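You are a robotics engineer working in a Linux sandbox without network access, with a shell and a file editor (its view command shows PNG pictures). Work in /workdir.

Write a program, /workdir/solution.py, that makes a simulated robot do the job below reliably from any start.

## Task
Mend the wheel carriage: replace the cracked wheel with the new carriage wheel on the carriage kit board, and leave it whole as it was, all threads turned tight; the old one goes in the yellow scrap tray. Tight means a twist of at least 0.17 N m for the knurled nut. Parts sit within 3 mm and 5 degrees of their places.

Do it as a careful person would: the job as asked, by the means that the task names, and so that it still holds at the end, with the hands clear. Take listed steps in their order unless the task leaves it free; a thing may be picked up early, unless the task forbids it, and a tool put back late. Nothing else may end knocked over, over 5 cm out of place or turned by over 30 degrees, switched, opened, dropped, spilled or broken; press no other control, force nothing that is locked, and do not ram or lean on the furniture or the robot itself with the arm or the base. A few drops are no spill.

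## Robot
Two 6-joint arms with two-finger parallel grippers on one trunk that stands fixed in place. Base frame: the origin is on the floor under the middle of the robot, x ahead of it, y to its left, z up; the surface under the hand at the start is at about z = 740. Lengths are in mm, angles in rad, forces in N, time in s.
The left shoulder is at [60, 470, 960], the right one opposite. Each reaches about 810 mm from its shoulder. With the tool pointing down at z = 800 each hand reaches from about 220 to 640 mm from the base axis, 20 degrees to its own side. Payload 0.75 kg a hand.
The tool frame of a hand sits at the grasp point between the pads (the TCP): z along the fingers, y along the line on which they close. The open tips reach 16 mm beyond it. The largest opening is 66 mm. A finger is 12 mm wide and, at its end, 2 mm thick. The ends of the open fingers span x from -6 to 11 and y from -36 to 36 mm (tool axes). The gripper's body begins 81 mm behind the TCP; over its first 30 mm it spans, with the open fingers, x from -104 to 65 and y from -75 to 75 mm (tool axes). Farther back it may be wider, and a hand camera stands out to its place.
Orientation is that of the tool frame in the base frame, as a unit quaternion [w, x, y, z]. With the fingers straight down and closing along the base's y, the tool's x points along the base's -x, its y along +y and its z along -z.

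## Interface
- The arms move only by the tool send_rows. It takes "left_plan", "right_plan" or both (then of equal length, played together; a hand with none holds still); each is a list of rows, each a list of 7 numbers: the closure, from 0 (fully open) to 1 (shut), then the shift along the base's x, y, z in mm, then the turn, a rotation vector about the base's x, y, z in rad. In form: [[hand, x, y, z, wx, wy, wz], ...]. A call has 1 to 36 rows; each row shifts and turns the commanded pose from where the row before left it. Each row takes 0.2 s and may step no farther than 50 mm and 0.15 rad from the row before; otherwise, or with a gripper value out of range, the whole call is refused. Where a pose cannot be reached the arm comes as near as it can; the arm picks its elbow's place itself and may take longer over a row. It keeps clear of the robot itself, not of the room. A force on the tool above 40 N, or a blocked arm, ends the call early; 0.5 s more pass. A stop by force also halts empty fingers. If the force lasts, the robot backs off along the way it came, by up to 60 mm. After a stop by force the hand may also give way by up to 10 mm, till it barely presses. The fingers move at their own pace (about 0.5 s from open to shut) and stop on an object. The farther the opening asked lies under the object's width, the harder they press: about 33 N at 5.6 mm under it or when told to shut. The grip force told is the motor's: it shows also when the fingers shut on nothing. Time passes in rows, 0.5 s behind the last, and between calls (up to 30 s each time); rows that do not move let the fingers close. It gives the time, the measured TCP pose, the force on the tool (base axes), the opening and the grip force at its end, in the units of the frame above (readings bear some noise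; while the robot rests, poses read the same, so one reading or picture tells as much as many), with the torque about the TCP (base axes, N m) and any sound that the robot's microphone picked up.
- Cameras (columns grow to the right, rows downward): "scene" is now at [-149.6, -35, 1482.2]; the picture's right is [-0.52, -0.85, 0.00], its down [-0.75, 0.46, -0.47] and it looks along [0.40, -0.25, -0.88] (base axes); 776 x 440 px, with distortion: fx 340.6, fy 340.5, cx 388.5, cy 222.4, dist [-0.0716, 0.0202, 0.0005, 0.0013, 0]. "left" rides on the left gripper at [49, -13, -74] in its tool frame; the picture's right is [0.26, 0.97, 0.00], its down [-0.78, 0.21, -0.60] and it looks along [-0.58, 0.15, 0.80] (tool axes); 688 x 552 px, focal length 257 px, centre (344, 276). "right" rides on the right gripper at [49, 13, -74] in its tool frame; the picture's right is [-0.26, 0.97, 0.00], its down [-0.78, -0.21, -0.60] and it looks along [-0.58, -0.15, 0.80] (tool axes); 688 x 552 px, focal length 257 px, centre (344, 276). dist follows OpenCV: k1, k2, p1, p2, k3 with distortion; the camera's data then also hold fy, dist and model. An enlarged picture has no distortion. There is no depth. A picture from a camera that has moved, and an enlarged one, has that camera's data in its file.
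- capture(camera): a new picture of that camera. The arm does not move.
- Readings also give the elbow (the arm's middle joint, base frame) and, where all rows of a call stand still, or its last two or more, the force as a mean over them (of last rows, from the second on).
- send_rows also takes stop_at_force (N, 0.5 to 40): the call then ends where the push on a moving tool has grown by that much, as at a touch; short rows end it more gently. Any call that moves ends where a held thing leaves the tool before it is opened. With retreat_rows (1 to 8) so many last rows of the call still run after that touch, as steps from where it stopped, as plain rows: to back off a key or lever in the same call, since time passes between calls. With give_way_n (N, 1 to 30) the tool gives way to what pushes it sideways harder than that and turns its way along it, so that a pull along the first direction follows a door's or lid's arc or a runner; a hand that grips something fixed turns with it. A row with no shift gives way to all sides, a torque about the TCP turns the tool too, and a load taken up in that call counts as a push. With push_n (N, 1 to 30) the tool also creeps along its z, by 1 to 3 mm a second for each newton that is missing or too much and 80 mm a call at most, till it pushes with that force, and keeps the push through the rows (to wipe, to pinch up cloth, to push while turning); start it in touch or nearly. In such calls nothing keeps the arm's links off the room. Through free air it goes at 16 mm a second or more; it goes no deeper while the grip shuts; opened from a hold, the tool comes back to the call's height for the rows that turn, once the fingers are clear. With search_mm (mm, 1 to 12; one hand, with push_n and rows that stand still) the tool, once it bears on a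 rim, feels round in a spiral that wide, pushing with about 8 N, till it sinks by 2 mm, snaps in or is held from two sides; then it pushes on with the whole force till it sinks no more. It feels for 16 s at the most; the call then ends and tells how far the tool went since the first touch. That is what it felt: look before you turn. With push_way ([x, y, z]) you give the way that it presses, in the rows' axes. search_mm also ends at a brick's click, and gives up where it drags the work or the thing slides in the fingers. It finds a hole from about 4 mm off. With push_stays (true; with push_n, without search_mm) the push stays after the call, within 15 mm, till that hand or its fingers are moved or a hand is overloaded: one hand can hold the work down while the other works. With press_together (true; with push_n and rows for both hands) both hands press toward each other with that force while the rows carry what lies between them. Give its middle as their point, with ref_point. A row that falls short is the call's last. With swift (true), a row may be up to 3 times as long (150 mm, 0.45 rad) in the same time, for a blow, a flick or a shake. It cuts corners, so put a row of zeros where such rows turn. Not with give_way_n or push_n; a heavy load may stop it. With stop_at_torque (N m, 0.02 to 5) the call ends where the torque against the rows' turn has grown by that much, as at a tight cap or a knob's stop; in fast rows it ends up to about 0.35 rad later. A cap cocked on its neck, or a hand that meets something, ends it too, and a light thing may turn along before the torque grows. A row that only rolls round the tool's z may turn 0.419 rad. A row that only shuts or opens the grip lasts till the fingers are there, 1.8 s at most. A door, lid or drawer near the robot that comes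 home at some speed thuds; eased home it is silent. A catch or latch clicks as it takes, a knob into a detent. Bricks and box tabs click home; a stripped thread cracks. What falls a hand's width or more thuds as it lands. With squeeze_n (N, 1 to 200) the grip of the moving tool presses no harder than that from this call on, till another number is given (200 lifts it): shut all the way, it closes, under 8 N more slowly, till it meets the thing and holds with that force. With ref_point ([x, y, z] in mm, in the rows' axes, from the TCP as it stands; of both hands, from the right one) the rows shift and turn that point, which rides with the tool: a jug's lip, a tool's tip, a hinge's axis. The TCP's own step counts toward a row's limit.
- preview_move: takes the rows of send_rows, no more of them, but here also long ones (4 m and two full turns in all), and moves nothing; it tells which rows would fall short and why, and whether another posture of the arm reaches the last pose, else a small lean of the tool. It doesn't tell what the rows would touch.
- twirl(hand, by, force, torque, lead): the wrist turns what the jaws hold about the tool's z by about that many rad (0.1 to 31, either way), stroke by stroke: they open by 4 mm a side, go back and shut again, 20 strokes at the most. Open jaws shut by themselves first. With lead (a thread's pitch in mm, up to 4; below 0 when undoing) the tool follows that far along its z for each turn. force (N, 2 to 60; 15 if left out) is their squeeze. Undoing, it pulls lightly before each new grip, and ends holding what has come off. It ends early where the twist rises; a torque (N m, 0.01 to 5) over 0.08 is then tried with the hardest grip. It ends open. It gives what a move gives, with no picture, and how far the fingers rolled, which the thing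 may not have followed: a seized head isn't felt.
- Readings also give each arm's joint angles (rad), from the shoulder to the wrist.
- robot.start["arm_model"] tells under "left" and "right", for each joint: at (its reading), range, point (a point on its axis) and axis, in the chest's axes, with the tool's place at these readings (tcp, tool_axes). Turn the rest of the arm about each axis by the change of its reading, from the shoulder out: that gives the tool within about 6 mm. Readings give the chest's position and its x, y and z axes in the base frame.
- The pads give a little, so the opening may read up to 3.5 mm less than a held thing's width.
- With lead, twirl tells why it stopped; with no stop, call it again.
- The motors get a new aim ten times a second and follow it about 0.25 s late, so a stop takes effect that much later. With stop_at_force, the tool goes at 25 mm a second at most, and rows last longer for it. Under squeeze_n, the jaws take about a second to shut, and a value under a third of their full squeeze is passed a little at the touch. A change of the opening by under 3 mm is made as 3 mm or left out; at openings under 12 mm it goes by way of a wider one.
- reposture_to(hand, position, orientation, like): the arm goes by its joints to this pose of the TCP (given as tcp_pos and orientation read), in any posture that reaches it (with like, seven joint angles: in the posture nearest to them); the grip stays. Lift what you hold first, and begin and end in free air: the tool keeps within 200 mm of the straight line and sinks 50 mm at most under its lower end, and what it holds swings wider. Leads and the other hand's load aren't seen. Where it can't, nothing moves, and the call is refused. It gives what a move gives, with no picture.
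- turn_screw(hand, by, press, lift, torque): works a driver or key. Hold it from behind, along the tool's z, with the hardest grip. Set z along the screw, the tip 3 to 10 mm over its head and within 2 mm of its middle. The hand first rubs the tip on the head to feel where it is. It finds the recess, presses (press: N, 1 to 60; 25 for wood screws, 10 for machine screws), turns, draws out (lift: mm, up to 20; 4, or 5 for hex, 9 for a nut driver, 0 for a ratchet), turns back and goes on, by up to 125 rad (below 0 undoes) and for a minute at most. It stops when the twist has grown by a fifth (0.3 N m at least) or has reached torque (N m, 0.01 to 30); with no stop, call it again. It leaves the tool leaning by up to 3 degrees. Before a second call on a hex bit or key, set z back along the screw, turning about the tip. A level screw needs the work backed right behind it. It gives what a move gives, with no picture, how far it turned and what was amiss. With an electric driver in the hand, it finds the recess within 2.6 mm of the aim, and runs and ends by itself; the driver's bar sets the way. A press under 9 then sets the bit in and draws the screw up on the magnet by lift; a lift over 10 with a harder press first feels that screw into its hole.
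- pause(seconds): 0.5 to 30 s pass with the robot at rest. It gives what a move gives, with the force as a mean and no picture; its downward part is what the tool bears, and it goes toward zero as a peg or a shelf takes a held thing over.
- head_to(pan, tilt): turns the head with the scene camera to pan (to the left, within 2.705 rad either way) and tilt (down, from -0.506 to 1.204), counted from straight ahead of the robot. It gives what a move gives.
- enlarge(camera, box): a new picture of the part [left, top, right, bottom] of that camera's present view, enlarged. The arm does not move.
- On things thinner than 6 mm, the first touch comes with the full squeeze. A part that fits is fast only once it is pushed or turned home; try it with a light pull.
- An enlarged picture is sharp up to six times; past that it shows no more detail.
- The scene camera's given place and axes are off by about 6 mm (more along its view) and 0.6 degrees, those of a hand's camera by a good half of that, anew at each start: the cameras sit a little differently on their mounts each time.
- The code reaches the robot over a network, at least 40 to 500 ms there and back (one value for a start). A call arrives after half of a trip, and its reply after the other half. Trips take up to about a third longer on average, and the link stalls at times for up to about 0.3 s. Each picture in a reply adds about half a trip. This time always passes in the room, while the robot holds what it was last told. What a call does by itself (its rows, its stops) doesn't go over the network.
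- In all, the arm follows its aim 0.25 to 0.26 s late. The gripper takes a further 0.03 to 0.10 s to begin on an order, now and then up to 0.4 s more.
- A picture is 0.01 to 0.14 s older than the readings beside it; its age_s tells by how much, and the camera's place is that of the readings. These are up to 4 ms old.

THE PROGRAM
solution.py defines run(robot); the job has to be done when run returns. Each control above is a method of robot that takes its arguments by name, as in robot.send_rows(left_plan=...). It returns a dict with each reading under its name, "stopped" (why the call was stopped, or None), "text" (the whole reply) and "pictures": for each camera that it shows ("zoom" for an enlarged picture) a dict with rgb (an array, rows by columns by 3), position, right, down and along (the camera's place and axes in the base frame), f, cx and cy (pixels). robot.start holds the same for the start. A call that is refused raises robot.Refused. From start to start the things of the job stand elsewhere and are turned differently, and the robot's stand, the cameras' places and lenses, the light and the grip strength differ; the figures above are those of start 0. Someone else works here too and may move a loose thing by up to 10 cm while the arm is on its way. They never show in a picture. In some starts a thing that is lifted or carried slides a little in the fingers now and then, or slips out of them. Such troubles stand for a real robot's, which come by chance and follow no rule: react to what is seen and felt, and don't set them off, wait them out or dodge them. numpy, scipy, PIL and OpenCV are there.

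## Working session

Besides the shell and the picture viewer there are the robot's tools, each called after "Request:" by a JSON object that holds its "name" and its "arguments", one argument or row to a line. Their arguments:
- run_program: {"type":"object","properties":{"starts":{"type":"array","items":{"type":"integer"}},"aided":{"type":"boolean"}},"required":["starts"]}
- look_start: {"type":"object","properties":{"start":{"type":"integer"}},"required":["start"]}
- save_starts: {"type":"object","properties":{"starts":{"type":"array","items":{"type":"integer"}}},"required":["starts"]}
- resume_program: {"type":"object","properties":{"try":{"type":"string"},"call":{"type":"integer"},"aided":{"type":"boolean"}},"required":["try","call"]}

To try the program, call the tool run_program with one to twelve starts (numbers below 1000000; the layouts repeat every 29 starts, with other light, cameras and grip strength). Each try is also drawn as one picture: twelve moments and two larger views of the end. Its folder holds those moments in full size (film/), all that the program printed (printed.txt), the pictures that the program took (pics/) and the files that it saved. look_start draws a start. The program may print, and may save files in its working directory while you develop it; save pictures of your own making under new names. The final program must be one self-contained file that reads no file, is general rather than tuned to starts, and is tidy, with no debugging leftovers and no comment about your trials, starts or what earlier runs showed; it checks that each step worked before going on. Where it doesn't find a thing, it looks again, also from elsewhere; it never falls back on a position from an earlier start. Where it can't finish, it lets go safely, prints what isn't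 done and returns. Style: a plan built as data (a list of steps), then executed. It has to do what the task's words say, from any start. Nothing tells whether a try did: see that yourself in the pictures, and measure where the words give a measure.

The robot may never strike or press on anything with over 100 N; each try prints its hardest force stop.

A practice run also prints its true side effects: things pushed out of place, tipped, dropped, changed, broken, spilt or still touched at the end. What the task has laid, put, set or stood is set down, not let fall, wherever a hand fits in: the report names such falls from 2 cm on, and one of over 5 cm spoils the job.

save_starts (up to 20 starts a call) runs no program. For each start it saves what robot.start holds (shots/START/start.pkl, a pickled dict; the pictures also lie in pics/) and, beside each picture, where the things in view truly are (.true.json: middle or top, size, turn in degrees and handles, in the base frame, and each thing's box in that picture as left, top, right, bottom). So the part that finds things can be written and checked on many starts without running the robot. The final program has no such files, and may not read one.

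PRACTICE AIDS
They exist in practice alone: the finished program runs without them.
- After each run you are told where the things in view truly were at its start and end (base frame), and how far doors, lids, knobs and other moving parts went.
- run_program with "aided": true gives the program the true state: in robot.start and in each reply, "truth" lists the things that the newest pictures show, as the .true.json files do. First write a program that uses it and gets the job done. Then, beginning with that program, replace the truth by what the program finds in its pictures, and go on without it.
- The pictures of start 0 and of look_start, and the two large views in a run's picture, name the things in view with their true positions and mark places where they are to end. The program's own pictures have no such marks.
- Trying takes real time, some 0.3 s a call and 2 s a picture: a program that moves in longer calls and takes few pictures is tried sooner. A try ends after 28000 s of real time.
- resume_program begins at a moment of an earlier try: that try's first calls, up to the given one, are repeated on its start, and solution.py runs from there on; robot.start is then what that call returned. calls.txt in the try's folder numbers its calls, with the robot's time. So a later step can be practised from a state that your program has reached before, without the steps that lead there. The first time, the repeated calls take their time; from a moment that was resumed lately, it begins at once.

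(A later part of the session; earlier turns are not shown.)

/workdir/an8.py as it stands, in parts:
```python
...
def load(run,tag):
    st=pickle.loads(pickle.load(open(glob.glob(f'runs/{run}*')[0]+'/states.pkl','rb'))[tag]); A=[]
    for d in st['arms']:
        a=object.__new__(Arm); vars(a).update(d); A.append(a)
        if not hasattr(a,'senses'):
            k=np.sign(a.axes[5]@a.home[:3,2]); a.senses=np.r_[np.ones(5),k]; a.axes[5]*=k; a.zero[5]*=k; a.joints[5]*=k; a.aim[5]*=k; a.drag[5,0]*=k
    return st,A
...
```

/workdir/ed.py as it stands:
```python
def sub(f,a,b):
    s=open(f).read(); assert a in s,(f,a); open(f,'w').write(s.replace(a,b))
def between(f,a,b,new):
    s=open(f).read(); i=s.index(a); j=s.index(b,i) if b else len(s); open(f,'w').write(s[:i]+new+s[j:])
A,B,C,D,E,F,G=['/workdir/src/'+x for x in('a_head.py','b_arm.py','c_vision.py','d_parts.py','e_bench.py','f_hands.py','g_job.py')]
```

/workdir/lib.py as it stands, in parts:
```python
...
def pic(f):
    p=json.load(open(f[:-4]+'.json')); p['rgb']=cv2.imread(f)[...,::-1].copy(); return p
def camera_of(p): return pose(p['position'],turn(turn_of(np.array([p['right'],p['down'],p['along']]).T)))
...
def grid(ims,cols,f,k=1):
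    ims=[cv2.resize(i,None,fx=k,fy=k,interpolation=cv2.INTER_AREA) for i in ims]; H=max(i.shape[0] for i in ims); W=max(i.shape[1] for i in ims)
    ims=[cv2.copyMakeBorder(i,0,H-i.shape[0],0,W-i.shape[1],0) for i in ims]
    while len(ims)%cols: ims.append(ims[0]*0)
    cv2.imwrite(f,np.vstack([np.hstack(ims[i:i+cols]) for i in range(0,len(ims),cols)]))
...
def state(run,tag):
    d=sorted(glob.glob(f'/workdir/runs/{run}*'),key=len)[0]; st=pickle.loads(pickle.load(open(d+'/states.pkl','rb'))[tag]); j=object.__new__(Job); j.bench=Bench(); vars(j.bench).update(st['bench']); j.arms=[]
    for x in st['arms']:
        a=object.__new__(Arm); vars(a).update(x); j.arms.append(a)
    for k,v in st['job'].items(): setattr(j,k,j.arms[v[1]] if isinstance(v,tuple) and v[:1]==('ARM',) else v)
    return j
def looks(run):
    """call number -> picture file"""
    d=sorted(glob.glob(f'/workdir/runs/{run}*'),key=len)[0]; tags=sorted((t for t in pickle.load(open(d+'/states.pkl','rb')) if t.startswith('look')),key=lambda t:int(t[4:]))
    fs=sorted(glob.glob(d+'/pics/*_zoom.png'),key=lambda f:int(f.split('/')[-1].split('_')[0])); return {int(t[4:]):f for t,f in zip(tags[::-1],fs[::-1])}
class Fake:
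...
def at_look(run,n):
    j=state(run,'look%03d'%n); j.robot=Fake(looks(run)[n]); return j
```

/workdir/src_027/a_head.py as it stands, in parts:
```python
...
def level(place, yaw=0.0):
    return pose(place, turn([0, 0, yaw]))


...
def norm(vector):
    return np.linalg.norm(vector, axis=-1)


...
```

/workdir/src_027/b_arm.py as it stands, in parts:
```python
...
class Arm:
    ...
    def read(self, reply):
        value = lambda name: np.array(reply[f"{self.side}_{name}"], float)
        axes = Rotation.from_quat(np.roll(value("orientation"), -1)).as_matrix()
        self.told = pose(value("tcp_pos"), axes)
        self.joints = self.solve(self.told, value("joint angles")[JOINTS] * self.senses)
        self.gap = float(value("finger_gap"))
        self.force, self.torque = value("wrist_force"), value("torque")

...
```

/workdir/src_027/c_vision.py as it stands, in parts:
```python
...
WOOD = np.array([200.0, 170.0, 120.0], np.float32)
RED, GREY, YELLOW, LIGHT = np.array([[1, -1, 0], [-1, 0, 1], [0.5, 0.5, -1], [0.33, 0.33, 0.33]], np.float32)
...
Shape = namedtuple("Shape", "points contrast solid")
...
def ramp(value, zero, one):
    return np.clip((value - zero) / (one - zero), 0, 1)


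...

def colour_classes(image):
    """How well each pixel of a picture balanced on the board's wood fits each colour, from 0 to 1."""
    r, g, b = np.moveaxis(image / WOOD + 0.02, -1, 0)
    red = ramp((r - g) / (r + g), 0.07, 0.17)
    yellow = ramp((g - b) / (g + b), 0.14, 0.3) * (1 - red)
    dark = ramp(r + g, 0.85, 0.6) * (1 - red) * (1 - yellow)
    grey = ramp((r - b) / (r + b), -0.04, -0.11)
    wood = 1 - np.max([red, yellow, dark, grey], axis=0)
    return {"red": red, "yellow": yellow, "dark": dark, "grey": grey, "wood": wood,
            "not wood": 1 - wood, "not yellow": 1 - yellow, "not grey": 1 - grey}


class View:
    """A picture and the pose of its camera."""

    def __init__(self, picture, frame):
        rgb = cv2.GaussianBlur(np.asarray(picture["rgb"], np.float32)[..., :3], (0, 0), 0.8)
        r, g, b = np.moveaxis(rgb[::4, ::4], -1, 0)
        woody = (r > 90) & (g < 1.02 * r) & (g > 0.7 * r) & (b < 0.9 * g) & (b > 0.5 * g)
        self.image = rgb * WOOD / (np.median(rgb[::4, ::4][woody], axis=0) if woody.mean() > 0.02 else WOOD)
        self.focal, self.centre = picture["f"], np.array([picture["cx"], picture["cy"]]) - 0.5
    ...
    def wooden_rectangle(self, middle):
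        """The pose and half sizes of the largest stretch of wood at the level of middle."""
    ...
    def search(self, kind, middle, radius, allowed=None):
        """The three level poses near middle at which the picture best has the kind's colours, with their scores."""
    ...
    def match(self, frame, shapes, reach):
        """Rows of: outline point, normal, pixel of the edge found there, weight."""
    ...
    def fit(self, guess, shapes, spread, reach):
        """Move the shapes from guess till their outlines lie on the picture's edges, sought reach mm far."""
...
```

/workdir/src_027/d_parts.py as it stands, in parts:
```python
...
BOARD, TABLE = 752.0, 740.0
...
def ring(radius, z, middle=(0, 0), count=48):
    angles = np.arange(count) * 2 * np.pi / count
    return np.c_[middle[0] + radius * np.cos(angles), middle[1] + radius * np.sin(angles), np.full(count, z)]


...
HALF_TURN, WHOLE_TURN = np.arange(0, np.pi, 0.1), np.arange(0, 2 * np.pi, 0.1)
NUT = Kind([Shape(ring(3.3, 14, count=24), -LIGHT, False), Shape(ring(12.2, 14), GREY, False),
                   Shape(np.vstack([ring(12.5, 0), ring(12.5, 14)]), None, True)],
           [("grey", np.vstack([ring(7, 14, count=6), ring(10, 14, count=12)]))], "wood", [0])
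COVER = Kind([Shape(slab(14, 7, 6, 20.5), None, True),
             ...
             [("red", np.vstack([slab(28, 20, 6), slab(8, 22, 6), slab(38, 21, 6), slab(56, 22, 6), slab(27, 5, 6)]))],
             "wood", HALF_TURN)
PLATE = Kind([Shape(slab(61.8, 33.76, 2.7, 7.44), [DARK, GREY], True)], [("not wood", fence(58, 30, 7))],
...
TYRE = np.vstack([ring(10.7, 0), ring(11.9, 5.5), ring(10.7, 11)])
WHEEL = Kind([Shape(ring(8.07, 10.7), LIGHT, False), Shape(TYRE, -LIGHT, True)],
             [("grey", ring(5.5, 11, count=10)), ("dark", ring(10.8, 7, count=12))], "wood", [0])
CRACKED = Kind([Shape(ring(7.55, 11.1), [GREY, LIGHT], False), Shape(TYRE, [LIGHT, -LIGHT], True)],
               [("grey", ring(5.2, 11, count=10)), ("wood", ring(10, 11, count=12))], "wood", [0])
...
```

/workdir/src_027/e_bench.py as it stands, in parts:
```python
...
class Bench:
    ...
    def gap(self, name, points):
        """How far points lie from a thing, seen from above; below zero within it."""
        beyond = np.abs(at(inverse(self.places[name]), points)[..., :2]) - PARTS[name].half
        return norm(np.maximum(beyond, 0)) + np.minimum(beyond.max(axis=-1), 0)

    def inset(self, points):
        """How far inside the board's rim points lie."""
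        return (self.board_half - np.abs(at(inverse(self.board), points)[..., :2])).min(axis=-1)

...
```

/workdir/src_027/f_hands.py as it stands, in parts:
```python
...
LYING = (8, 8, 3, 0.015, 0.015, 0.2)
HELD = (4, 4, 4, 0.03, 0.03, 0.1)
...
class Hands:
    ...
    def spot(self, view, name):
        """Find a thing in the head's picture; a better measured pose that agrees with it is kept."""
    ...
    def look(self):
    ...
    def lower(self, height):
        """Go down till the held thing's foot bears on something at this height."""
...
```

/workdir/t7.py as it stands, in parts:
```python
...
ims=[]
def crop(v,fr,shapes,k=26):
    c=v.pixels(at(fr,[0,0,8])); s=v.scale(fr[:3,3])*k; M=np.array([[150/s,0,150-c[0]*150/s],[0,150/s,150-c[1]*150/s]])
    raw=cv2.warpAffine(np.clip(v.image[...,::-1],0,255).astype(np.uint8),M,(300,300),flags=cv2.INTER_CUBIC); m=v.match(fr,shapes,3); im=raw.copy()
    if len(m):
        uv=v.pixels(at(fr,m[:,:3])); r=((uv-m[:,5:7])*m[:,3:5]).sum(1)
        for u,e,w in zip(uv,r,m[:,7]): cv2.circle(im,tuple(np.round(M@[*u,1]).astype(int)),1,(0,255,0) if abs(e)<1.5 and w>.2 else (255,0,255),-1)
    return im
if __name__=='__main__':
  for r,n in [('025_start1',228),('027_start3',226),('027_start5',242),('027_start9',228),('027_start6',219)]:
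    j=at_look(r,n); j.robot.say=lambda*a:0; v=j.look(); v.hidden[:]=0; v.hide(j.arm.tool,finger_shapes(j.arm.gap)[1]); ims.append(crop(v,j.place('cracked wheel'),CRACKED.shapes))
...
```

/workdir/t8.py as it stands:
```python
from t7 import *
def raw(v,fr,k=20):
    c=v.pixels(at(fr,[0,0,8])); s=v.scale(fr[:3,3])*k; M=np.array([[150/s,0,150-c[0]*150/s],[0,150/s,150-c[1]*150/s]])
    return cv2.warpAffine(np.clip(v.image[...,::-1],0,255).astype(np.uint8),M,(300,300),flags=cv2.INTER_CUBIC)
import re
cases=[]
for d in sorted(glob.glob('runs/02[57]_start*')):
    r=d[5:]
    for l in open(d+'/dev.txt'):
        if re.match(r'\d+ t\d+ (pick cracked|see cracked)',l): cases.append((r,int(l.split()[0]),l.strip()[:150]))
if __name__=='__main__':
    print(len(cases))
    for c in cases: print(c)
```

View /workdir/v/a.png

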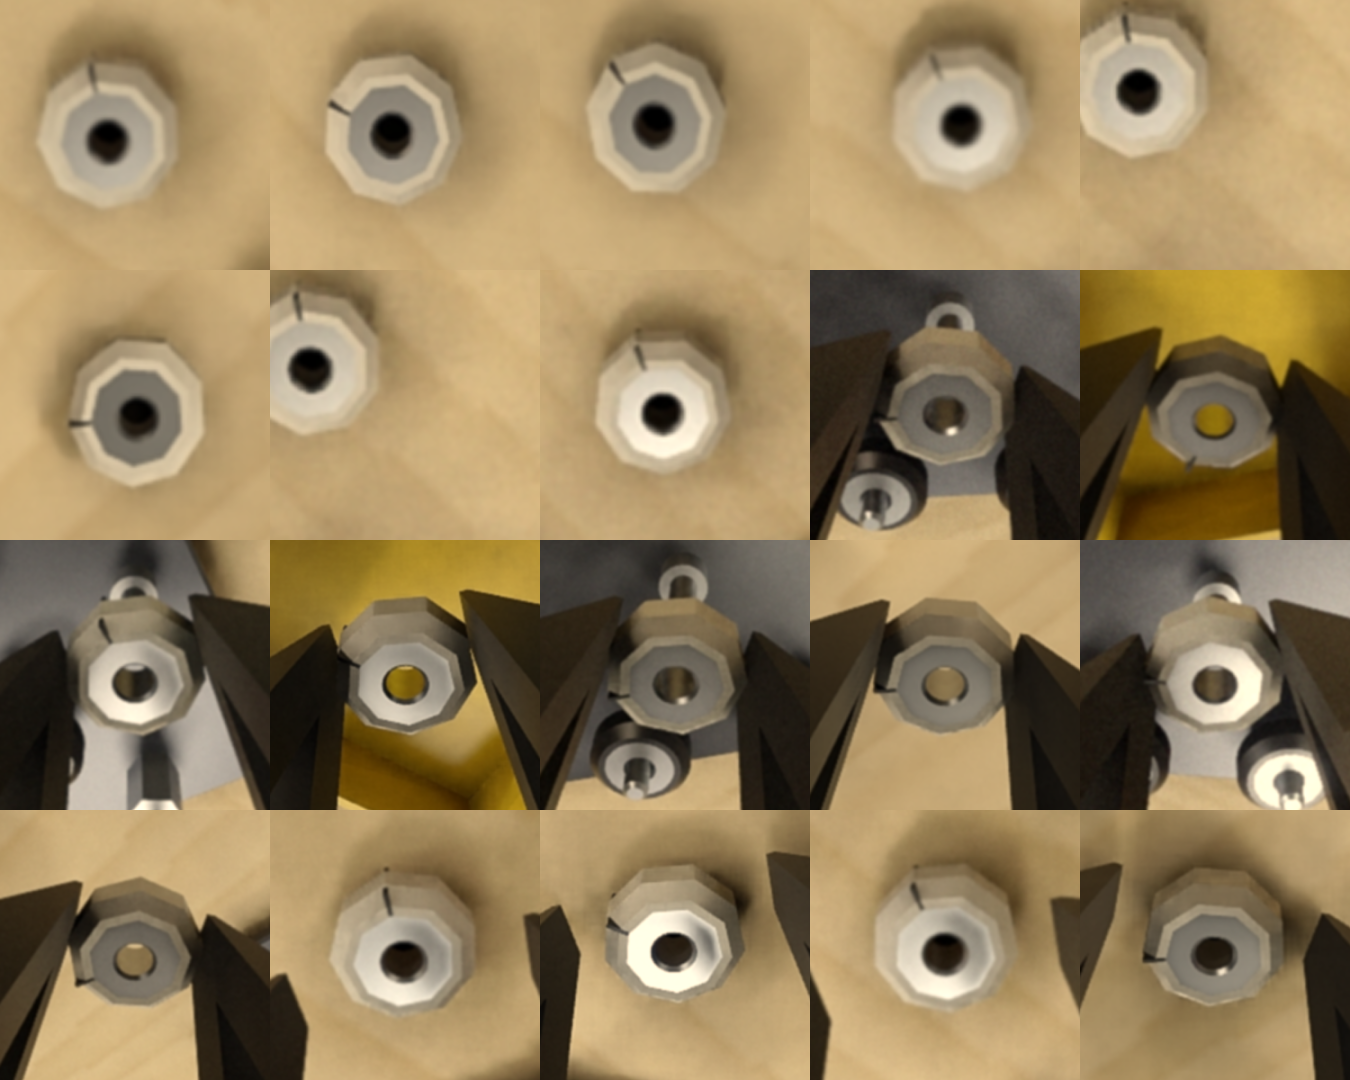

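```bash
cd /workdir && cat > t10.py <<'EOF'
# collect pick/spot cases into a cache
from lib import *
import re,sys
out=[]
for d in sorted(sum((glob.glob(f'runs/{r}_start*') for r in sys.argv[1:]),[])):
    r=d[5:]; LK=looks(r); ST=pickle.load(open(d+'/states.pkl','rb')); log={e['n']:e for e in pickle.load(open(d+'/log.pkl','rb'))}
    for l in open(d+'/dev.txt'):
        m=re.match(r'(\d+) t\d+ (pick|spot) ([a-z ]+?) [\d\[]',l)
        if m and m.group(3) in('first nut','second nut','cracked wheel','new wheel','cover'):
            n=int(m.group(1)); key={'nut':'nut','cover':'cover','cracked':'cracked','new':'carriage wheel'}
            k=[v for a,v in key.items() if a in m.group(3)][0]
            T=[t['centre'] for t in log[n].get('truth',[]) if k in t['name'] and 'centre' in t and t['centre'][2]<772]
            out.append((r,n,m.group(2),m.group(3),LK[n],T,l.strip()))
pickle.dump(out,open('cases.pkl','wb')); print(len(out))
import collections; print(collections.Counter((o[2],o[3]) for o in out))
print({t['name'] for e in log.values() for t in e.get('truth',[])})
EOF
python3 t10.py 025 027; grep -h " spot " runs/02[57]*/dev.txt | awk '$1>10' | grep -E "nut|wheel" | cut -c1-170 | head -40
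```

```text
103
Counter({('pick', 'new wheel'): 22, ('spot', 'new wheel'): 16, ('pick', 'second nut'): 15, ('pick', 'first nut'): 13, ('pick', 'cover'): 12, ('pick', 'cracked wheel'): 8, ('spot', 'second nut'): 8, ('spot', 'first nut'): 5, ('spot', 'cover'): 3, ('spot', 'cracked wheel'): 1})
{'scrap tray', 'carriage wheel', 'carriage plate', 'knurled nut', 'yellow scrap tray', 'carriage cover', 'microfibre cloth', 'cracked wheel', 'leaflet', 'carriage kit board'}
480 t859 spot second nut [('0.95', [478.0, 176.0]), ('0.52', [532.0, -271.0]), ('0.45', [526.0, -352.0])]
299 t501 spot first nut [('0.99', [492.0, -141.0]), ('0.49', [519.0, -316.0]), ('0.43', [522.0, -397.0])]
299 t501 spot second nut [('0.99', [288.0, -228.0]), ('0.49', [521.0, -318.0]), ('0.43', [522.0, -399.0])]
191 t339 spot new wheel [('0.44', [436.0, -189.0]), ('0.25', [346.0, -118.0]), ('0.22', [343.0, -21.0])]
191 t339 spot first nut [('1.00', [352.0, -162.0]), ('1.00', [466.0, -79.0]), ('0.52', [595.0, -270.0])]
191 t339 spot second nut [('1.00', [352.0, -162.0]), ('0.51', [595.0, -270.0]), ('0.46', [597.0, -351.0])]
430 t778 spot second nut [('0.99', [361.0, -122.0]), ('0.49', [509.0, -223.0]), ('0.43', [523.0, -308.0])]
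296 t489 spot first nut [('0.95', [385.0, 179.0]), ('0.65', [293.0, 5.0]), ('0.49', [529.0, -264.0])]
296 t489 spot second nut [('0.98', [460.0, 77.0]), ('0.65', [385.0, 173.0]), ('0.66', [295.0, 5.0])]
296 t489 spot new wheel [('0.35', [296.0, 5.0]), ('0.08', [407.0, -7.0]), ('0.04', [394.0, -16.0])]
304 t588 spot first nut [('0.92', [385.0, 177.0]), ('0.70', [408.0, -31.0]), ('0.52', [597.0, -309.0])]
304 t588 spot second nut [('0.98', [466.0, 69.0]), ('0.71', [408.0, -31.0]), ('0.52', [598.0, -309.0])]
304 t588 spot new wheel [('0.36', [411.0, -31.0]), ('0.19', [408.0, 41.0]), ('0.16', [412.0, 81.0])]
494 t817 spot second nut [('0.94', [398.0, 209.0]), ('0.47', [579.0, -258.0]), ('0.45', [579.0, -344.0])]
235 t388 spot new wheel [('0.44', [381.0, -197.0]), ('0.04', [369.0, -201.0]), ('0.04', [372.0, -186.0])]
235 t388 spot first nut [('0.90', [480.0, 211.0]), ('0.48', [548.0, -276.0]), ('0.44', [549.0, -363.0])]
235 t388 spot second nut [('0.98', [381.0, 139.0]), ('0.48', [548.0, -276.0]), ('0.43', [549.0, -363.0])]
235 t388 spot cracked wheel [('0.50', [381.0, 10.0]), ('0.49', [543.0, -368.0]), ('0.48', [542.0, -272.0])]
```

```bash
cd /workdir && cat > t11.py <<'EOF'
from t8 import raw
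from lib import *
C=pickle.load(open('cases.pkl','rb')); ims=[]
for r,n,w,name,f,T,l in C:
    if w=='spot' and name!='cover' and (name!='second nut'):
        p=pic(f); v=View(p,camera_of(p)); x=eval(l[l.index('[('):])[0][1]
        ims.append(raw(v,level([*x,BOARD+(8 if name=='new wheel' and n<10 else 0)]),32))
grid(ims[:24],8,'v/a.png',0.6)
cv2.imwrite('v/b.png',cv2.imread([c[4] for c in C if c[3]=='cracked wheel' and c[2]=='spot'][0]))
EOF
python3 t11.py
```

```text
(no output)
```

View /workdir/v/a.png

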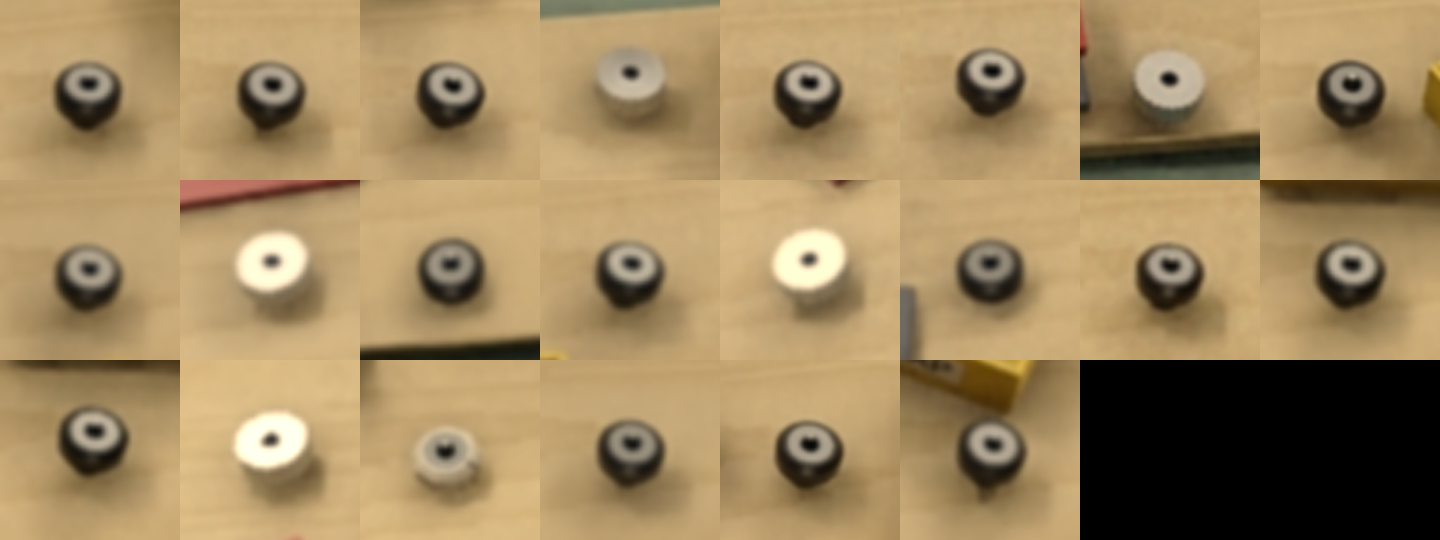

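View /workdir/v/b.png

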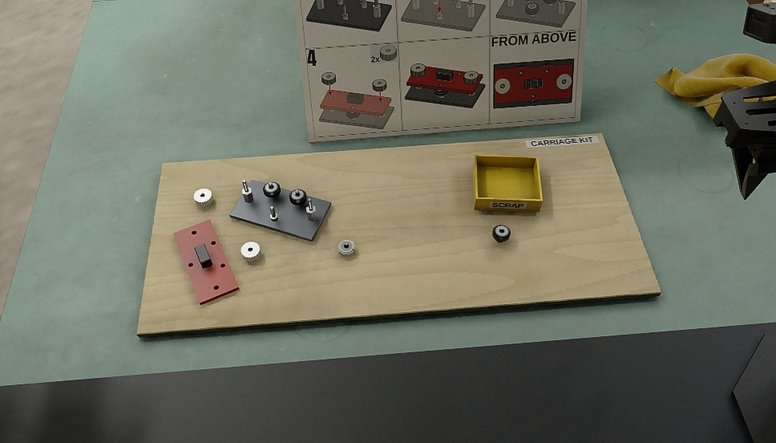

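```bash
cd /workdir && python3 - <<'EOF'
from ed import *
between(C,'def colour_classes','class View','''def colour_classes(image):
    """How well each pixel of a picture balanced on the board's wood fits each colour, from 0 to 1."""
    r, g, b = np.moveaxis(image / WOOD + 0.02, -1, 0)
    red = ramp((r - g) / (r + g), 0.07, 0.17)
    yellow = ramp((g - b) / (g + b), 0.14, 0.3) * (1 - red)
    dark = ramp(r + g, 0.85, 0.6) * (1 - red) * (1 - yellow)
    cool = ramp((r - b) / (r + b), -0.04, -0.11)
    table = cool * (1 - dark) * ramp((0.59 * r + 0.35 * b) / g, 0.94, 0.91)
    wood = 1 - np.max([red, yellow, dark, cool], axis=0)
    classes = {"red": red, "yellow": yellow, "dark": dark, "grey": cool - table, "wood": wood, "bare": wood + table}
    return {**classes, **{"not " + name: 1 - value for name, value in classes.items()}}


''')
s=open(D).read().replace('"wood", [0])','"bare", [0])').replace('"wood", HALF_TURN','"bare", HALF_TURN').replace('"not wood"','"not bare"'); open(D,'w').write(s)
sub(E,'"wood", HALF_TURN','"bare", HALF_TURN')
EOF
cat > t12.py <<'EOF'
from lib import *
C=pickle.load(open('cases.pkl','rb')); ims=[]
sel=[c for c in C if c[2]=='spot' and c[3]=='second nut'][:3]+[c for c in C if c[2]=='pick' and 'nut' in c[3]][::6]
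for r,n,w,name,f,T,l in sel[:8]:
    p=pic(f); v=View(p,camera_of(p)); c=colour_classes(v.image)
    ims+= [np.clip(v.image[...,::-1],0,255).astype(np.uint8),(np.dstack([c['grey'],c['bare']-c['wood'],c['wood']*0.5])*255).astype(np.uint8)]
grid(ims,4,'v/a.png',0.5)
EOF
python3 t12.py
```

```text
(no output)
```

View /workdir/v/a.png

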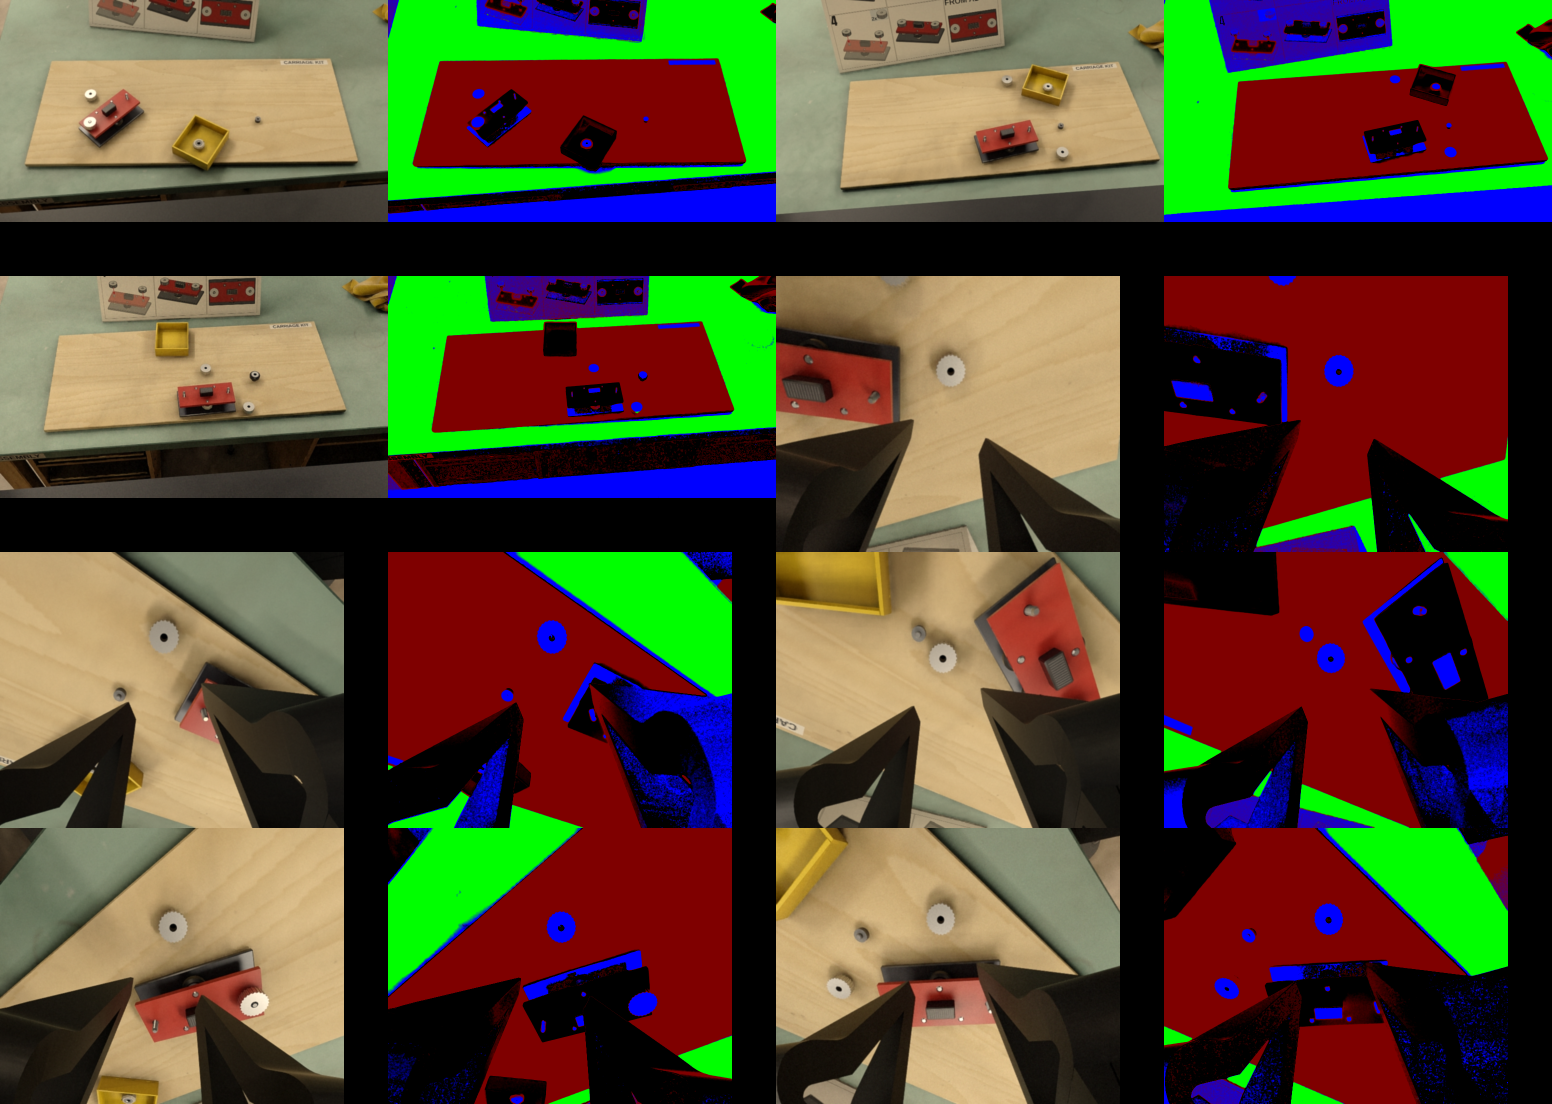

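```bash
cd /workdir && cat > t13.py <<'EOF'
from lib import *
import lib
C=pickle.load(open('cases.pkl','rb'))
def load(sel):
    out=[]
    for r,n,w,name,f,T,l in C:
        if sel in name:
            j=state(r,'look%03d'%n); j.robot=Fake(f); j.robot.say=lambda*a:0
            if w=='spot': p=pic(f); v=View(p,camera_of(p))
            else: v=j.look()
            b=j.bench
            if b.board is None: b.board,b.board_half=v.wooden_rectangle(np.array([420,-40,BOARD]))
            if w=='spot':
                x=np.r_[eval(l[l.index('[('):])[0][1],b.places[name][2,3] if name in b.places else 760]
                if n<10: j.spot(v,'carriage'); j.spot(v,'tray')
            else: x=np.array([float(t) for t in l.split('[')[2].split(']')[0].split()])
            if w=='pick' and r=='027_start6' and n==231: x=np.array([374.6,19.5,752])
            out.append((r,n,w,name,v,b,x))
    return out
def test(cases,kind,verbose=False):
    res=[]
    for r,n,w,name,v,b,x in cases:
        ok=lambda p: np.all([b.inset(p)>-90]+[b.gap(o,p)>6 for o in b.places if o!=name and not('nut' in o and 'nut' in name and norm(b.places[o][:2,3]-x[:2])<20)],axis=0)
        f=v.search(kind,np.r_[b.board[:2,3],x[2]] if w=='spot' else x,380 if w=='spot' else 105,ok)
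        d=[norm(p[:2,3]-x[:2]) for s,p in f]; i=int(np.argmin(d))
        res.append((w=='spot',f[i][0],d[i],max(s for k,(s,p) in enumerate(f) if k!=i)))
        if verbose: print(r,n,w,np.array(res[-1][1:]),[p[:2,3].round() for s,p in f])
    R=np.array(res)
    for m,t in((R[:,0]==1,'head'),(R[:,0]==0,'hand')): print('  ',t,'true min %.2f med %.2f  off max %.1f  false max %.2f med %.2f'%(R[m,1].min(),np.median(R[m,1]),R[m,2].max(),R[m,3].max(),np.median(R[m,3])))
if __name__=='__main__':
    c=load('cracked')
    for col in ([("grey", ring(5.2, 11, count=10)), ("wood", ring(10, 11, count=12))],[("grey", ring(5.8, 11, count=10)), ("dark", ring(1.2, 11, count=4))],[("grey", ring(5.8, 11, count=10)), ("not bare", ring(1.2, 11, count=4)),("not dark", ring(10, 10, count=12))]):
        test(c,CRACKED._replace(colours=col))
    print('new'); c=load('new')
    for r,z in((10.8,7),(10.3,9.5),(10.5,8.5)): test(c,WHEEL._replace(colours=[("grey", ring(5.7, 11, count=10)), ("dark", ring(r, z, count=12))]))
    test(c,WHEEL._replace(colours=[("not bare", ring(5.7, 11, count=10)), ("dark", ring(10.3, 9.5, count=12))]))
    print('nut'); c=load('nut'); test(c,NUT); test(c,NUT._replace(colours=NUT.colours+[("not dark",ring(9.5,14,count=12))]))
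EOF
python3 t13.py; grep -n -B6 -A3 "slipped" runs/027_start4/dev.txt | cut -c1-220;  grep -n -B8 -A6 -E "TROUBLE|leaves|left the" runs/025_start17/dev.txt | cut -c1-220 | head -40
```

```text
   head true min 0.50 med 0.50  off max 0.4  false max 0.52 med 0.52
   hand true min 0.40 med 0.43  off max 14.8  false max 0.29 med 0.27
   head true min 0.89 med 0.89  off max 3.1  false max 0.40 med 0.40
   hand true min 0.84 med 0.95  off max 15.3  false max 0.44 med 0.23
   head true min 1.00 med 1.00  off max 3.1  false max 0.71 med 0.71
   hand true min 0.96 med 0.99  off max 15.3  false max 0.53 med 0.32
new
   head true min 0.35 med 0.41  off max 1.1  false max 0.34 med 0.23
   hand true min 0.47 med 0.57  off max 0.0  false max 0.41 med 0.12
   head true min 0.42 med 0.50  off max 3.9  false max 0.42 med 0.24
   hand true min 0.55 med 0.84  off max 0.0  false max 0.50 med 0.12
   head true min 0.34 med 0.42  off max 1.9  false max 0.36 med 0.24
   hand true min 0.54 med 0.61  off max 1.5  false max 0.42 med 0.12
   head true min 0.42 med 0.52  off max 4.5  false max 0.41 med 0.38
   hand true min 0.54 med 0.84  off max 1.5  false max 0.59 med 0.13
nut
   head true min 0.90 med 0.98  off max 0.7  false max 1.00 med 0.57
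   hand true min 0.97 med 1.00  off max 1.5  false max 0.51 med 0.32
   head true min 0.90 med 0.98  off max 0.7  false max 1.00 med 0.56
   hand true min 0.97 med 1.00  off max 1.5  false max 0.51 med 0.29
300-625 t1179 see carriage 0.80/372 [ 1.05 -0.31  0.59] [0.3 0.4 0.4]
301-627 t1182 see carriage 0.72/342 [-0.09  0.3  -0.35] [0.4 0.5 0. ]
302-628 t1184 pinch carriage 13.2 [-0.1   0.   52.44]
303-630 t1186 see carriage 0.70/319 [-0.62  0.34 -0.24] [ 0.1  0.1 -0. ]
304-633 t1191 see carriage 0.72/326 [ 0.05 -0.31  0.24] [-0.5 -0.1  0. ]
305-634 t1194    TXT send_rows stopped in row 5 (left hand): the held thing left the tool; the commanded pose is now the measured one
306:634 t1194 TROUBLE what the fingers held has slipped
307-640 t1202 spot tray [('0.87', [342.0, -160.0]), ('0.37', [339.0, -109.0]), ('0.35', [342.0, -211.0])]
308-640 t1202 spot carriage [('0.86', [393.0, 2.0]), ('0.19', [390.0, -61.0]), ('0.18', [402.0, 65.0])]
309-642 t1208 pick carriage 0.73 [0.85 0.77 0.76 0.85 0.77 0.85] 314 [388.04   7.47 751.8 ] moved [-2.48  3.78 -0.2 ] yaw -97.5
85-165 t294 age plate[387, -70, 776] y-88.0 t0 urled nut[475, -79, 759] y-143.0 t0 urled nut[388, -118, 797] y68.0 t0
86-166 t296 pinch second nut 23.2 [-0.12  0.   19.32]
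87-168 t301 rolled -2.84 [-2.1 -2.4  6.5] [ 0.01 -0.15 -0.04]
88-171 t304 see second nut 0.60/42 [0.44 0.14 0.79] [-0.1  0.   0.1] carriage 0.98/337 [-0.07  0.27 -0.58] [ 0.1 -0.3 -0.1] local [47.63  1.02 47.24]
89-173 t306 see second nut 0.54/38 [-0.04 -0.03 -0.07] [ 0.  -0.   0.1]
90-176 t315 see second nut 0.76/54 [-0.48 -0.27  0.47] [ 0.1 -0.2  0.2]
91-183 t328 put second nut [12.4  -0.23 13.31] [-0.9 -7.2 24.9]
92-186 t332 see FAILED second nut 0.00/0 [0. 0. 0.] [0. 0. 0.]
93:186 t332 TROUBLE the second nut is not where it should be
94-191 t339 spot tray [('0.91', [564.0, -4.0]), ('0.52', [513.0, -1.0]), ('0.32', [537.0, -49.0])]
95-191 t339 spot new wheel [('0.44', [436.0, -189.0]), ('0.25', [346.0, -118.0]), ('0.22', [343.0, -21.0])]
96-191 t339 spot carriage [('0.92', [378.0, -73.0]), ('0.21', [378.0, -16.0]), ('0.21', [384.0, -130.0])]
97-191 t339 spot first nut [('1.00', [352.0, -162.0]), ('1.00', [466.0, -79.0]), ('0.52', [595.0, -270.0])]
98-191 t339 spot second nut [('1.00', [352.0, -162.0]), ('0.51', [595.0, -270.0]), ('0.46', [597.0, -351.0])]
99-193 t344 pick second nut 0.99 [0.83 0.84 0.88] 51 [ 357.75 -162.98  754.09] moved [ 5.25 -1.48  2.09] yaw -0.5
```

```bash
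cd /workdir && cat > t14.py <<'EOF'
from t13 import *
c=load('cracked'); test(c,CRACKED._replace(colours=[("grey", ring(5.8, 11, count=10)), ("dark", ring(1.2, 11, count=4))]),True)
c=[x for x in load('new') if x[2]=='spot']+load('new')[1:3]; test(c,WHEEL._replace(colours=[("grey", ring(5.7, 11, count=10)), ("dark", ring(10.3,9.5, count=12))]),True)
c=[x for x in load('nut') if x[2]=='spot']+load('nut')[:1]; test(c,NUT,True)
EOF
python3 t14.py | sed 's/array//g; s/\. *,/,/g; s/  */ /g'
```

```text
025_start1 213 pick [0.9 0. 0.29] [([399, -15.]), ([300, -5.]), ([365, -59.])]
027_start3 242 pick [1. 0. 0.16] [([315, 22.]), ([271, -16.]), ([312, 80.])]
027_start4 246 pick [0.93 1.5 0.44] [([352, -46.]), ([247, -10.]), ([309, -73.])]
027_start5 225 pick [0.84 0. 0.13] [([389, 3.]), ([452, -13.]), ([380, 39.])]
027_start6 231 pick [ 0.99 15.3 0.36] [([378, 4.]), ([424, 40.]), ([403, 44.])]
027_start6 235 spot [0.89 3.12 0.4 ] [([378, 12.]), ([ 270, -360.]), ([ 267, -111.])]
027_start6 238 pick [0.96 1.5 0.13] [([376, 20.]), ([390, -45.]), ([456, 3.])]
027_start6 259 pick [0.97 0. 0.35] [([378, 4.]), ([425, 40.]), ([401, 44.])]
027_start9 243 pick [0.92 0. 0.13] [([324, 43.]), ([309, 82.]), ([249, -3.])]
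 head true min 0.89 med 0.89 off max 3.1 false max 0.40 med 0.40
 hand true min 0.84 med 0.95 off max 15.3 false max 0.44 med 0.23
025_start1 4 spot [0.51 3.14 0.22] [([ 471, -126.]), ([407, 111.]), ([ 359, -275.])]
025_start13 4 spot [0.49 1.99 0.19] [([ 383, -181.]), ([268, -93.]), ([259, -81.])]
025_start16 4 spot [0.52 2.96 0.25] [([ 357, -240.]), ([ 189, -184.]), ([ 188, -169.])]
025_start17 4 spot [0.49 2.5 0.19] [([ 433, -187.]), ([697, -69.]), ([ 312, -346.])]
025_start17 191 spot [0.49 3.2 0.34] [([ 433, -187.]), ([ 346, -120.]), ([345, -19.])]
027_start2 4 spot [0.59 1.87 0.26] [([ 356, -149.]), ([ 190, -187.]), ([ 190, -157.])]
027_start3 4 spot [0.42 3.9 0.34] [([ 367, -181.]), ([ 634, -117.]), ([395, -15.])]
027_start3 296 spot [0.48 2.9 0.27] [([293, 5.]), ([197, 335.]), ([197, 320.])]
027_start4 4 spot [0.45 2.55 0.31] [([ 427, -240.]), ([352, -43.]), ([ 283, -175.])]
027_start4 304 spot [0.51 3.02 0.25] [([408, -31.]), ([234, 24.]), ([ 288, -177.])]
027_start5 4 spot [0.47 3.16 0.18] [([ 417, -181.]), ([417, 18.]), ([434, 80.])]
027_start6 4 spot [0.52 2.64 0.24] [([ 378, -197.]), ([ 206, -207.]), ([ 206, -276.])]
027_start6 235 spot [0.53 2.64 0.23] [([ 378, -197.]), ([ 207, -251.]), ([ 204, -201.])]
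027_start7 4 spot [0.49 1.18 0.24] [([ 362, -169.]), ([245, -72.]), ([ 194, -216.])]
027_start8 4 spot [0.54 1.1 0.22] [([ 371, -151.]), ([ 194, -182.]), ([ 194, -197.])]
027_start9 4 spot [0.5 1.09 0.42] [([ 355, -212.]), ([410, 7.]), ([ 202, -176.])]
025_start1 241 pick [0.96 0. 0.13] [([ 470, -134.]), ([497, -61.]), ([ 554, -128.])]
025_start1 264 pick [0.82 0. 0.14] [([386, -9.]), ([294, 6.]), ([375, -53.])]
 head true min 0.42 med 0.50 off max 3.9 false max 0.42 med 0.24
 hand true min 0.82 med 0.89 off max 0.0 false max 0.14 med 0.13
025_start13 480 spot [0.95 0.63 0.57] [([478, 176.]), ([ 535, -274.]), ([ 622, -199.])]
025_start16 299 spot [0.99 0.52 0.56] [([ 492, -141.]), ([ 513, -316.]), ([ 611, -138.])]
025_start16 299 spot [0.99 0.52 0.99] [([ 288, -228.]), ([ 492, -141.]), ([ 515, -316.])]
025_start17 191 spot [1. 0.71 1. ] [([ 352, -162.]), ([466, -79.]), ([ 588, -268.])]
025_start17 191 spot [1. 0.71 0.55] [([ 352, -162.]), ([ 589, -268.]), ([ 589, -301.])]
027_start2 430 spot [0.99 0.39 0.53] [([ 361, -122.]), ([ 514, -223.]), ([ 514, -262.])]
027_start3 296 spot [0.95 0.41 0.65] [([385, 179.]), ([293, 5.]), ([ 523, -262.])]
027_start3 296 spot [0.98 0.41 0.66] [([460, 77.]), ([385, 173.]), ([295, 5.])]
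027_start4 304 spot [0.92 0.62 0.7 ] [([385, 177.]), ([408, -31.]), ([ 592, -307.])]
027_start4 304 spot [0.98 0.62 0.71] [([466, 69.]), ([408, -31.]), ([ 594, -309.])]
027_start5 494 spot [0.94 0.5 0.49] [([398, 209.]), ([ 572, -262.]), ([ 573, -286.])]
027_start6 235 spot [0.9 0.4 0.52] [([480, 211.]), ([ 542, -278.]), ([ 542, -314.])]
027_start6 235 spot [0.98 0.4 0.52] [([381, 139.]), ([ 542, -278.]), ([ 542, -314.])]
025_start1 337 pick [1. 0. 0.31] [([458, 188.]), ([544, 200.]), ([464, 176.])]
 head true min 0.90 med 0.98 off max 0.7 false max 1.00 med 0.57
 hand true min 1.00 med 1.00 off max 0.0 false max 0.31 med 0.31
```

```bash
cd /workdir && python3 - <<'EOF'
import pickle,numpy as np
for d,s,a,b in(('025_start17','right',171,184),('027_start4','left',628,636)):
    log=pickle.load(open(f'runs/{d}/log.pkl','rb'))
    for e in log:
        if a<=e['n']<=b and s+'_tcp_pos' in e and e['call']!='enlarge':
            print(e['n'],e['call'],len(e['args'].get(s+'_plan',[])),e['time_s'],e[s+'_tcp_pos'],e[s+'_finger_gap'],e[s+'_grip_force'],e.get('stopped'),[l for l in e['text'].split('\n') if 'sound' in l.lower() or 'thud' in l])
EOF
```

```text
172 send_rows 7 306.3 [389.8, -118.5, 826.6] 23.2 33.2 None []
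174 send_rows 36 314.6 [373.6, -183.7, 830.6] 23.0 33.6 None []
175 send_rows 1 315.4 [373.3, -184.0, 830.6] 23.0 32.9 None []
177 send_rows 7 317.7 [381.9, -189.4, 785.4] 12.2 32.7 None []
178 send_rows 5 319.4 [382.2, -189.2, 785.6] 11.8 33.3 None []
179 send_rows 5 321.1 [382.1, -188.9, 785.6] 11.8 33.1 None []
180 send_rows 5 322.7 [382.0, -188.4, 785.6] 11.8 32.8 None []
181 send_rows 5 324.4 [381.9, -188.0, 785.7] 11.8 32.8 None []
182 send_rows 5 326.1 [381.6, -187.6, 785.5] 11.8 33.0 None []
183 send_rows 8 328.4 [384.9, -184.4, 785.2] 12.0 33.4 None []
184 send_rows 1 329.5 [368.6, -178.0, 768.9] 35.0 0.0 None []
628 send_rows 1 1183.5 [373.3, 68.5, 806.1] 13.2 33.0 None []
629 send_rows 8 1185.9 [371.3, 69.9, 807.1] 13.2 33.0 None []
631 send_rows 5 1188.3 [371.2, 70.9, 808.8] 13.2 33.1 None []
632 send_rows 9 1190.9 [388.9, 7.6, 807.2] 13.2 32.8 None []
634 send_rows 5 1193.6 [390.5, 4.2, 820.9] 0.0 26.3 stopped in row 5 (left hand): the held thing left the tool; the commanded pose is now the measured one []
635 send_rows 1 1194.9 [390.5, 3.8, 820.8] 24.9 0.0 None []
636 send_rows 7 1197.1 [389.1, 5.9, 878.2] 24.9 0.1 None []
```

```bash
cd /workdir && cat > t15.py <<'EOF'
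from t7 import *
data=pickle.load(open('crack.pkl','rb'))
def mk(d):
    v=object.__new__(View); vars(v).update(d); return v
def models():
    for hole,hub in((3.1,7.55),(3.3,7.55),(3.5,7.55),(3.3,7.9)):
        yield (hole,hub),[Shape(ring(hole, 11.1,count=24), [-LIGHT,-GREY], False),Shape(ring(hub, 11.1), [GREY, LIGHT], False), Shape(TYRE, [LIGHT, -LIGHT], True)]
    yield 'no tyre',[Shape(ring(3.3, 11.1,count=24), [-LIGHT,-GREY], False),Shape(ring(7.55, 11.1), [GREY, LIGHT], False), Shape(TYRE, None, True)]
    yield 'top',[Shape(ring(3.3, 11.1,count=24), [-LIGHT,-GREY], False),Shape(ring(7.55, 11.1), [GREY, LIGHT], False),Shape(ring(9.3, 11.1), [LIGHT,-LIGHT], False), Shape(TYRE, None, True)]
    yield 'old',CRACKED.shapes
K=CRACKED._replace(colours=[("grey", ring(5.8, 11, count=10)), ("dark", ring(1.2, 11, count=4))])
G=[]
for r,n,held,pick,g,vd in data:
    v=mk(vd)
    if pick: g=v.search(K,g[:3,3],40)[0][1]
    G.append((v,g,held,pick))
for name,sh in models():
    R=[]
    for v,g,held,pick in G:
        f=v.fit(g,sh,HELD if held else LYING,6 if pick else 4); R.append((held,pick,f.score,f.edges,*(f.frame-g)[:3,3]))
    R=np.array(R)
    print(name,*['%s sc min %.2f med %.2f n %d dz %.1f+-%.1f |'%(t,R[m,2].min(),np.median(R[m,2]),R[m,3].min(),np.median(R[m,6]),R[m,6].std()) for t,m in(('held',R[:,0]==1),('pick',R[:,1]==1),('lying',(R[:,0]==0)&(R[:,1]==0)))])
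sh=dict(models())['no tyre']
grid([crop(v,v.fit(g,sh,HELD if h else LYING,4).frame,sh,20) for v,g,h,p in G[::3]],5,'v/a.png',0.85)
EOF
python3 t15.py
```

```text
(3.1, 7.55) held sc min 0.29 med 0.58 n 38 dz -0.5+-1.6 | pick sc min 0.76 med 0.90 n 59 dz -0.5+-0.4 | lying sc min 0.41 med 0.64 n 60 dz -0.5+-1.8 |
(3.3, 7.55) held sc min 0.40 med 0.67 n 46 dz -0.4+-2.4 | pick sc min 0.76 med 0.91 n 59 dz -0.6+-0.5 | lying sc min 0.46 med 0.67 n 70 dz -0.1+-1.7 |
(3.5, 7.55) held sc min 0.39 med 0.71 n 46 dz -0.0+-2.3 | pick sc min 0.76 med 0.91 n 60 dz -0.7+-0.5 | lying sc min 0.48 med 0.70 n 75 dz 0.1+-1.8 |
(3.3, 7.9) held sc min 0.38 med 0.65 n 44 dz -1.7+-2.4 | pick sc min 0.37 med 0.81 n 31 dz -0.9+-0.4 | lying sc min 0.64 med 0.71 n 84 dz -1.0+-2.0 |
no tyre held sc min 0.27 med 0.73 n 18 dz 1.0+-2.6 | pick sc min 0.73 med 0.91 n 27 dz 0.3+-0.4 | lying sc min 0.27 med 0.84 n 18 dz 1.1+-1.6 |
top held sc min 0.38 med 0.76 n 51 dz 0.8+-1.3 | pick sc min 0.65 med 0.68 n 45 dz 0.2+-0.6 | lying sc min 0.41 med 0.76 n 43 dz -0.1+-1.2 |
old held sc min 0.28 med 0.66 n 30 dz 0.0+-1.5 | pick sc min 0.36 med 0.90 n 25 dz -0.5+-0.4 | lying sc min 0.31 med 0.69 n 42 dz -0.6+-0.7 |
```

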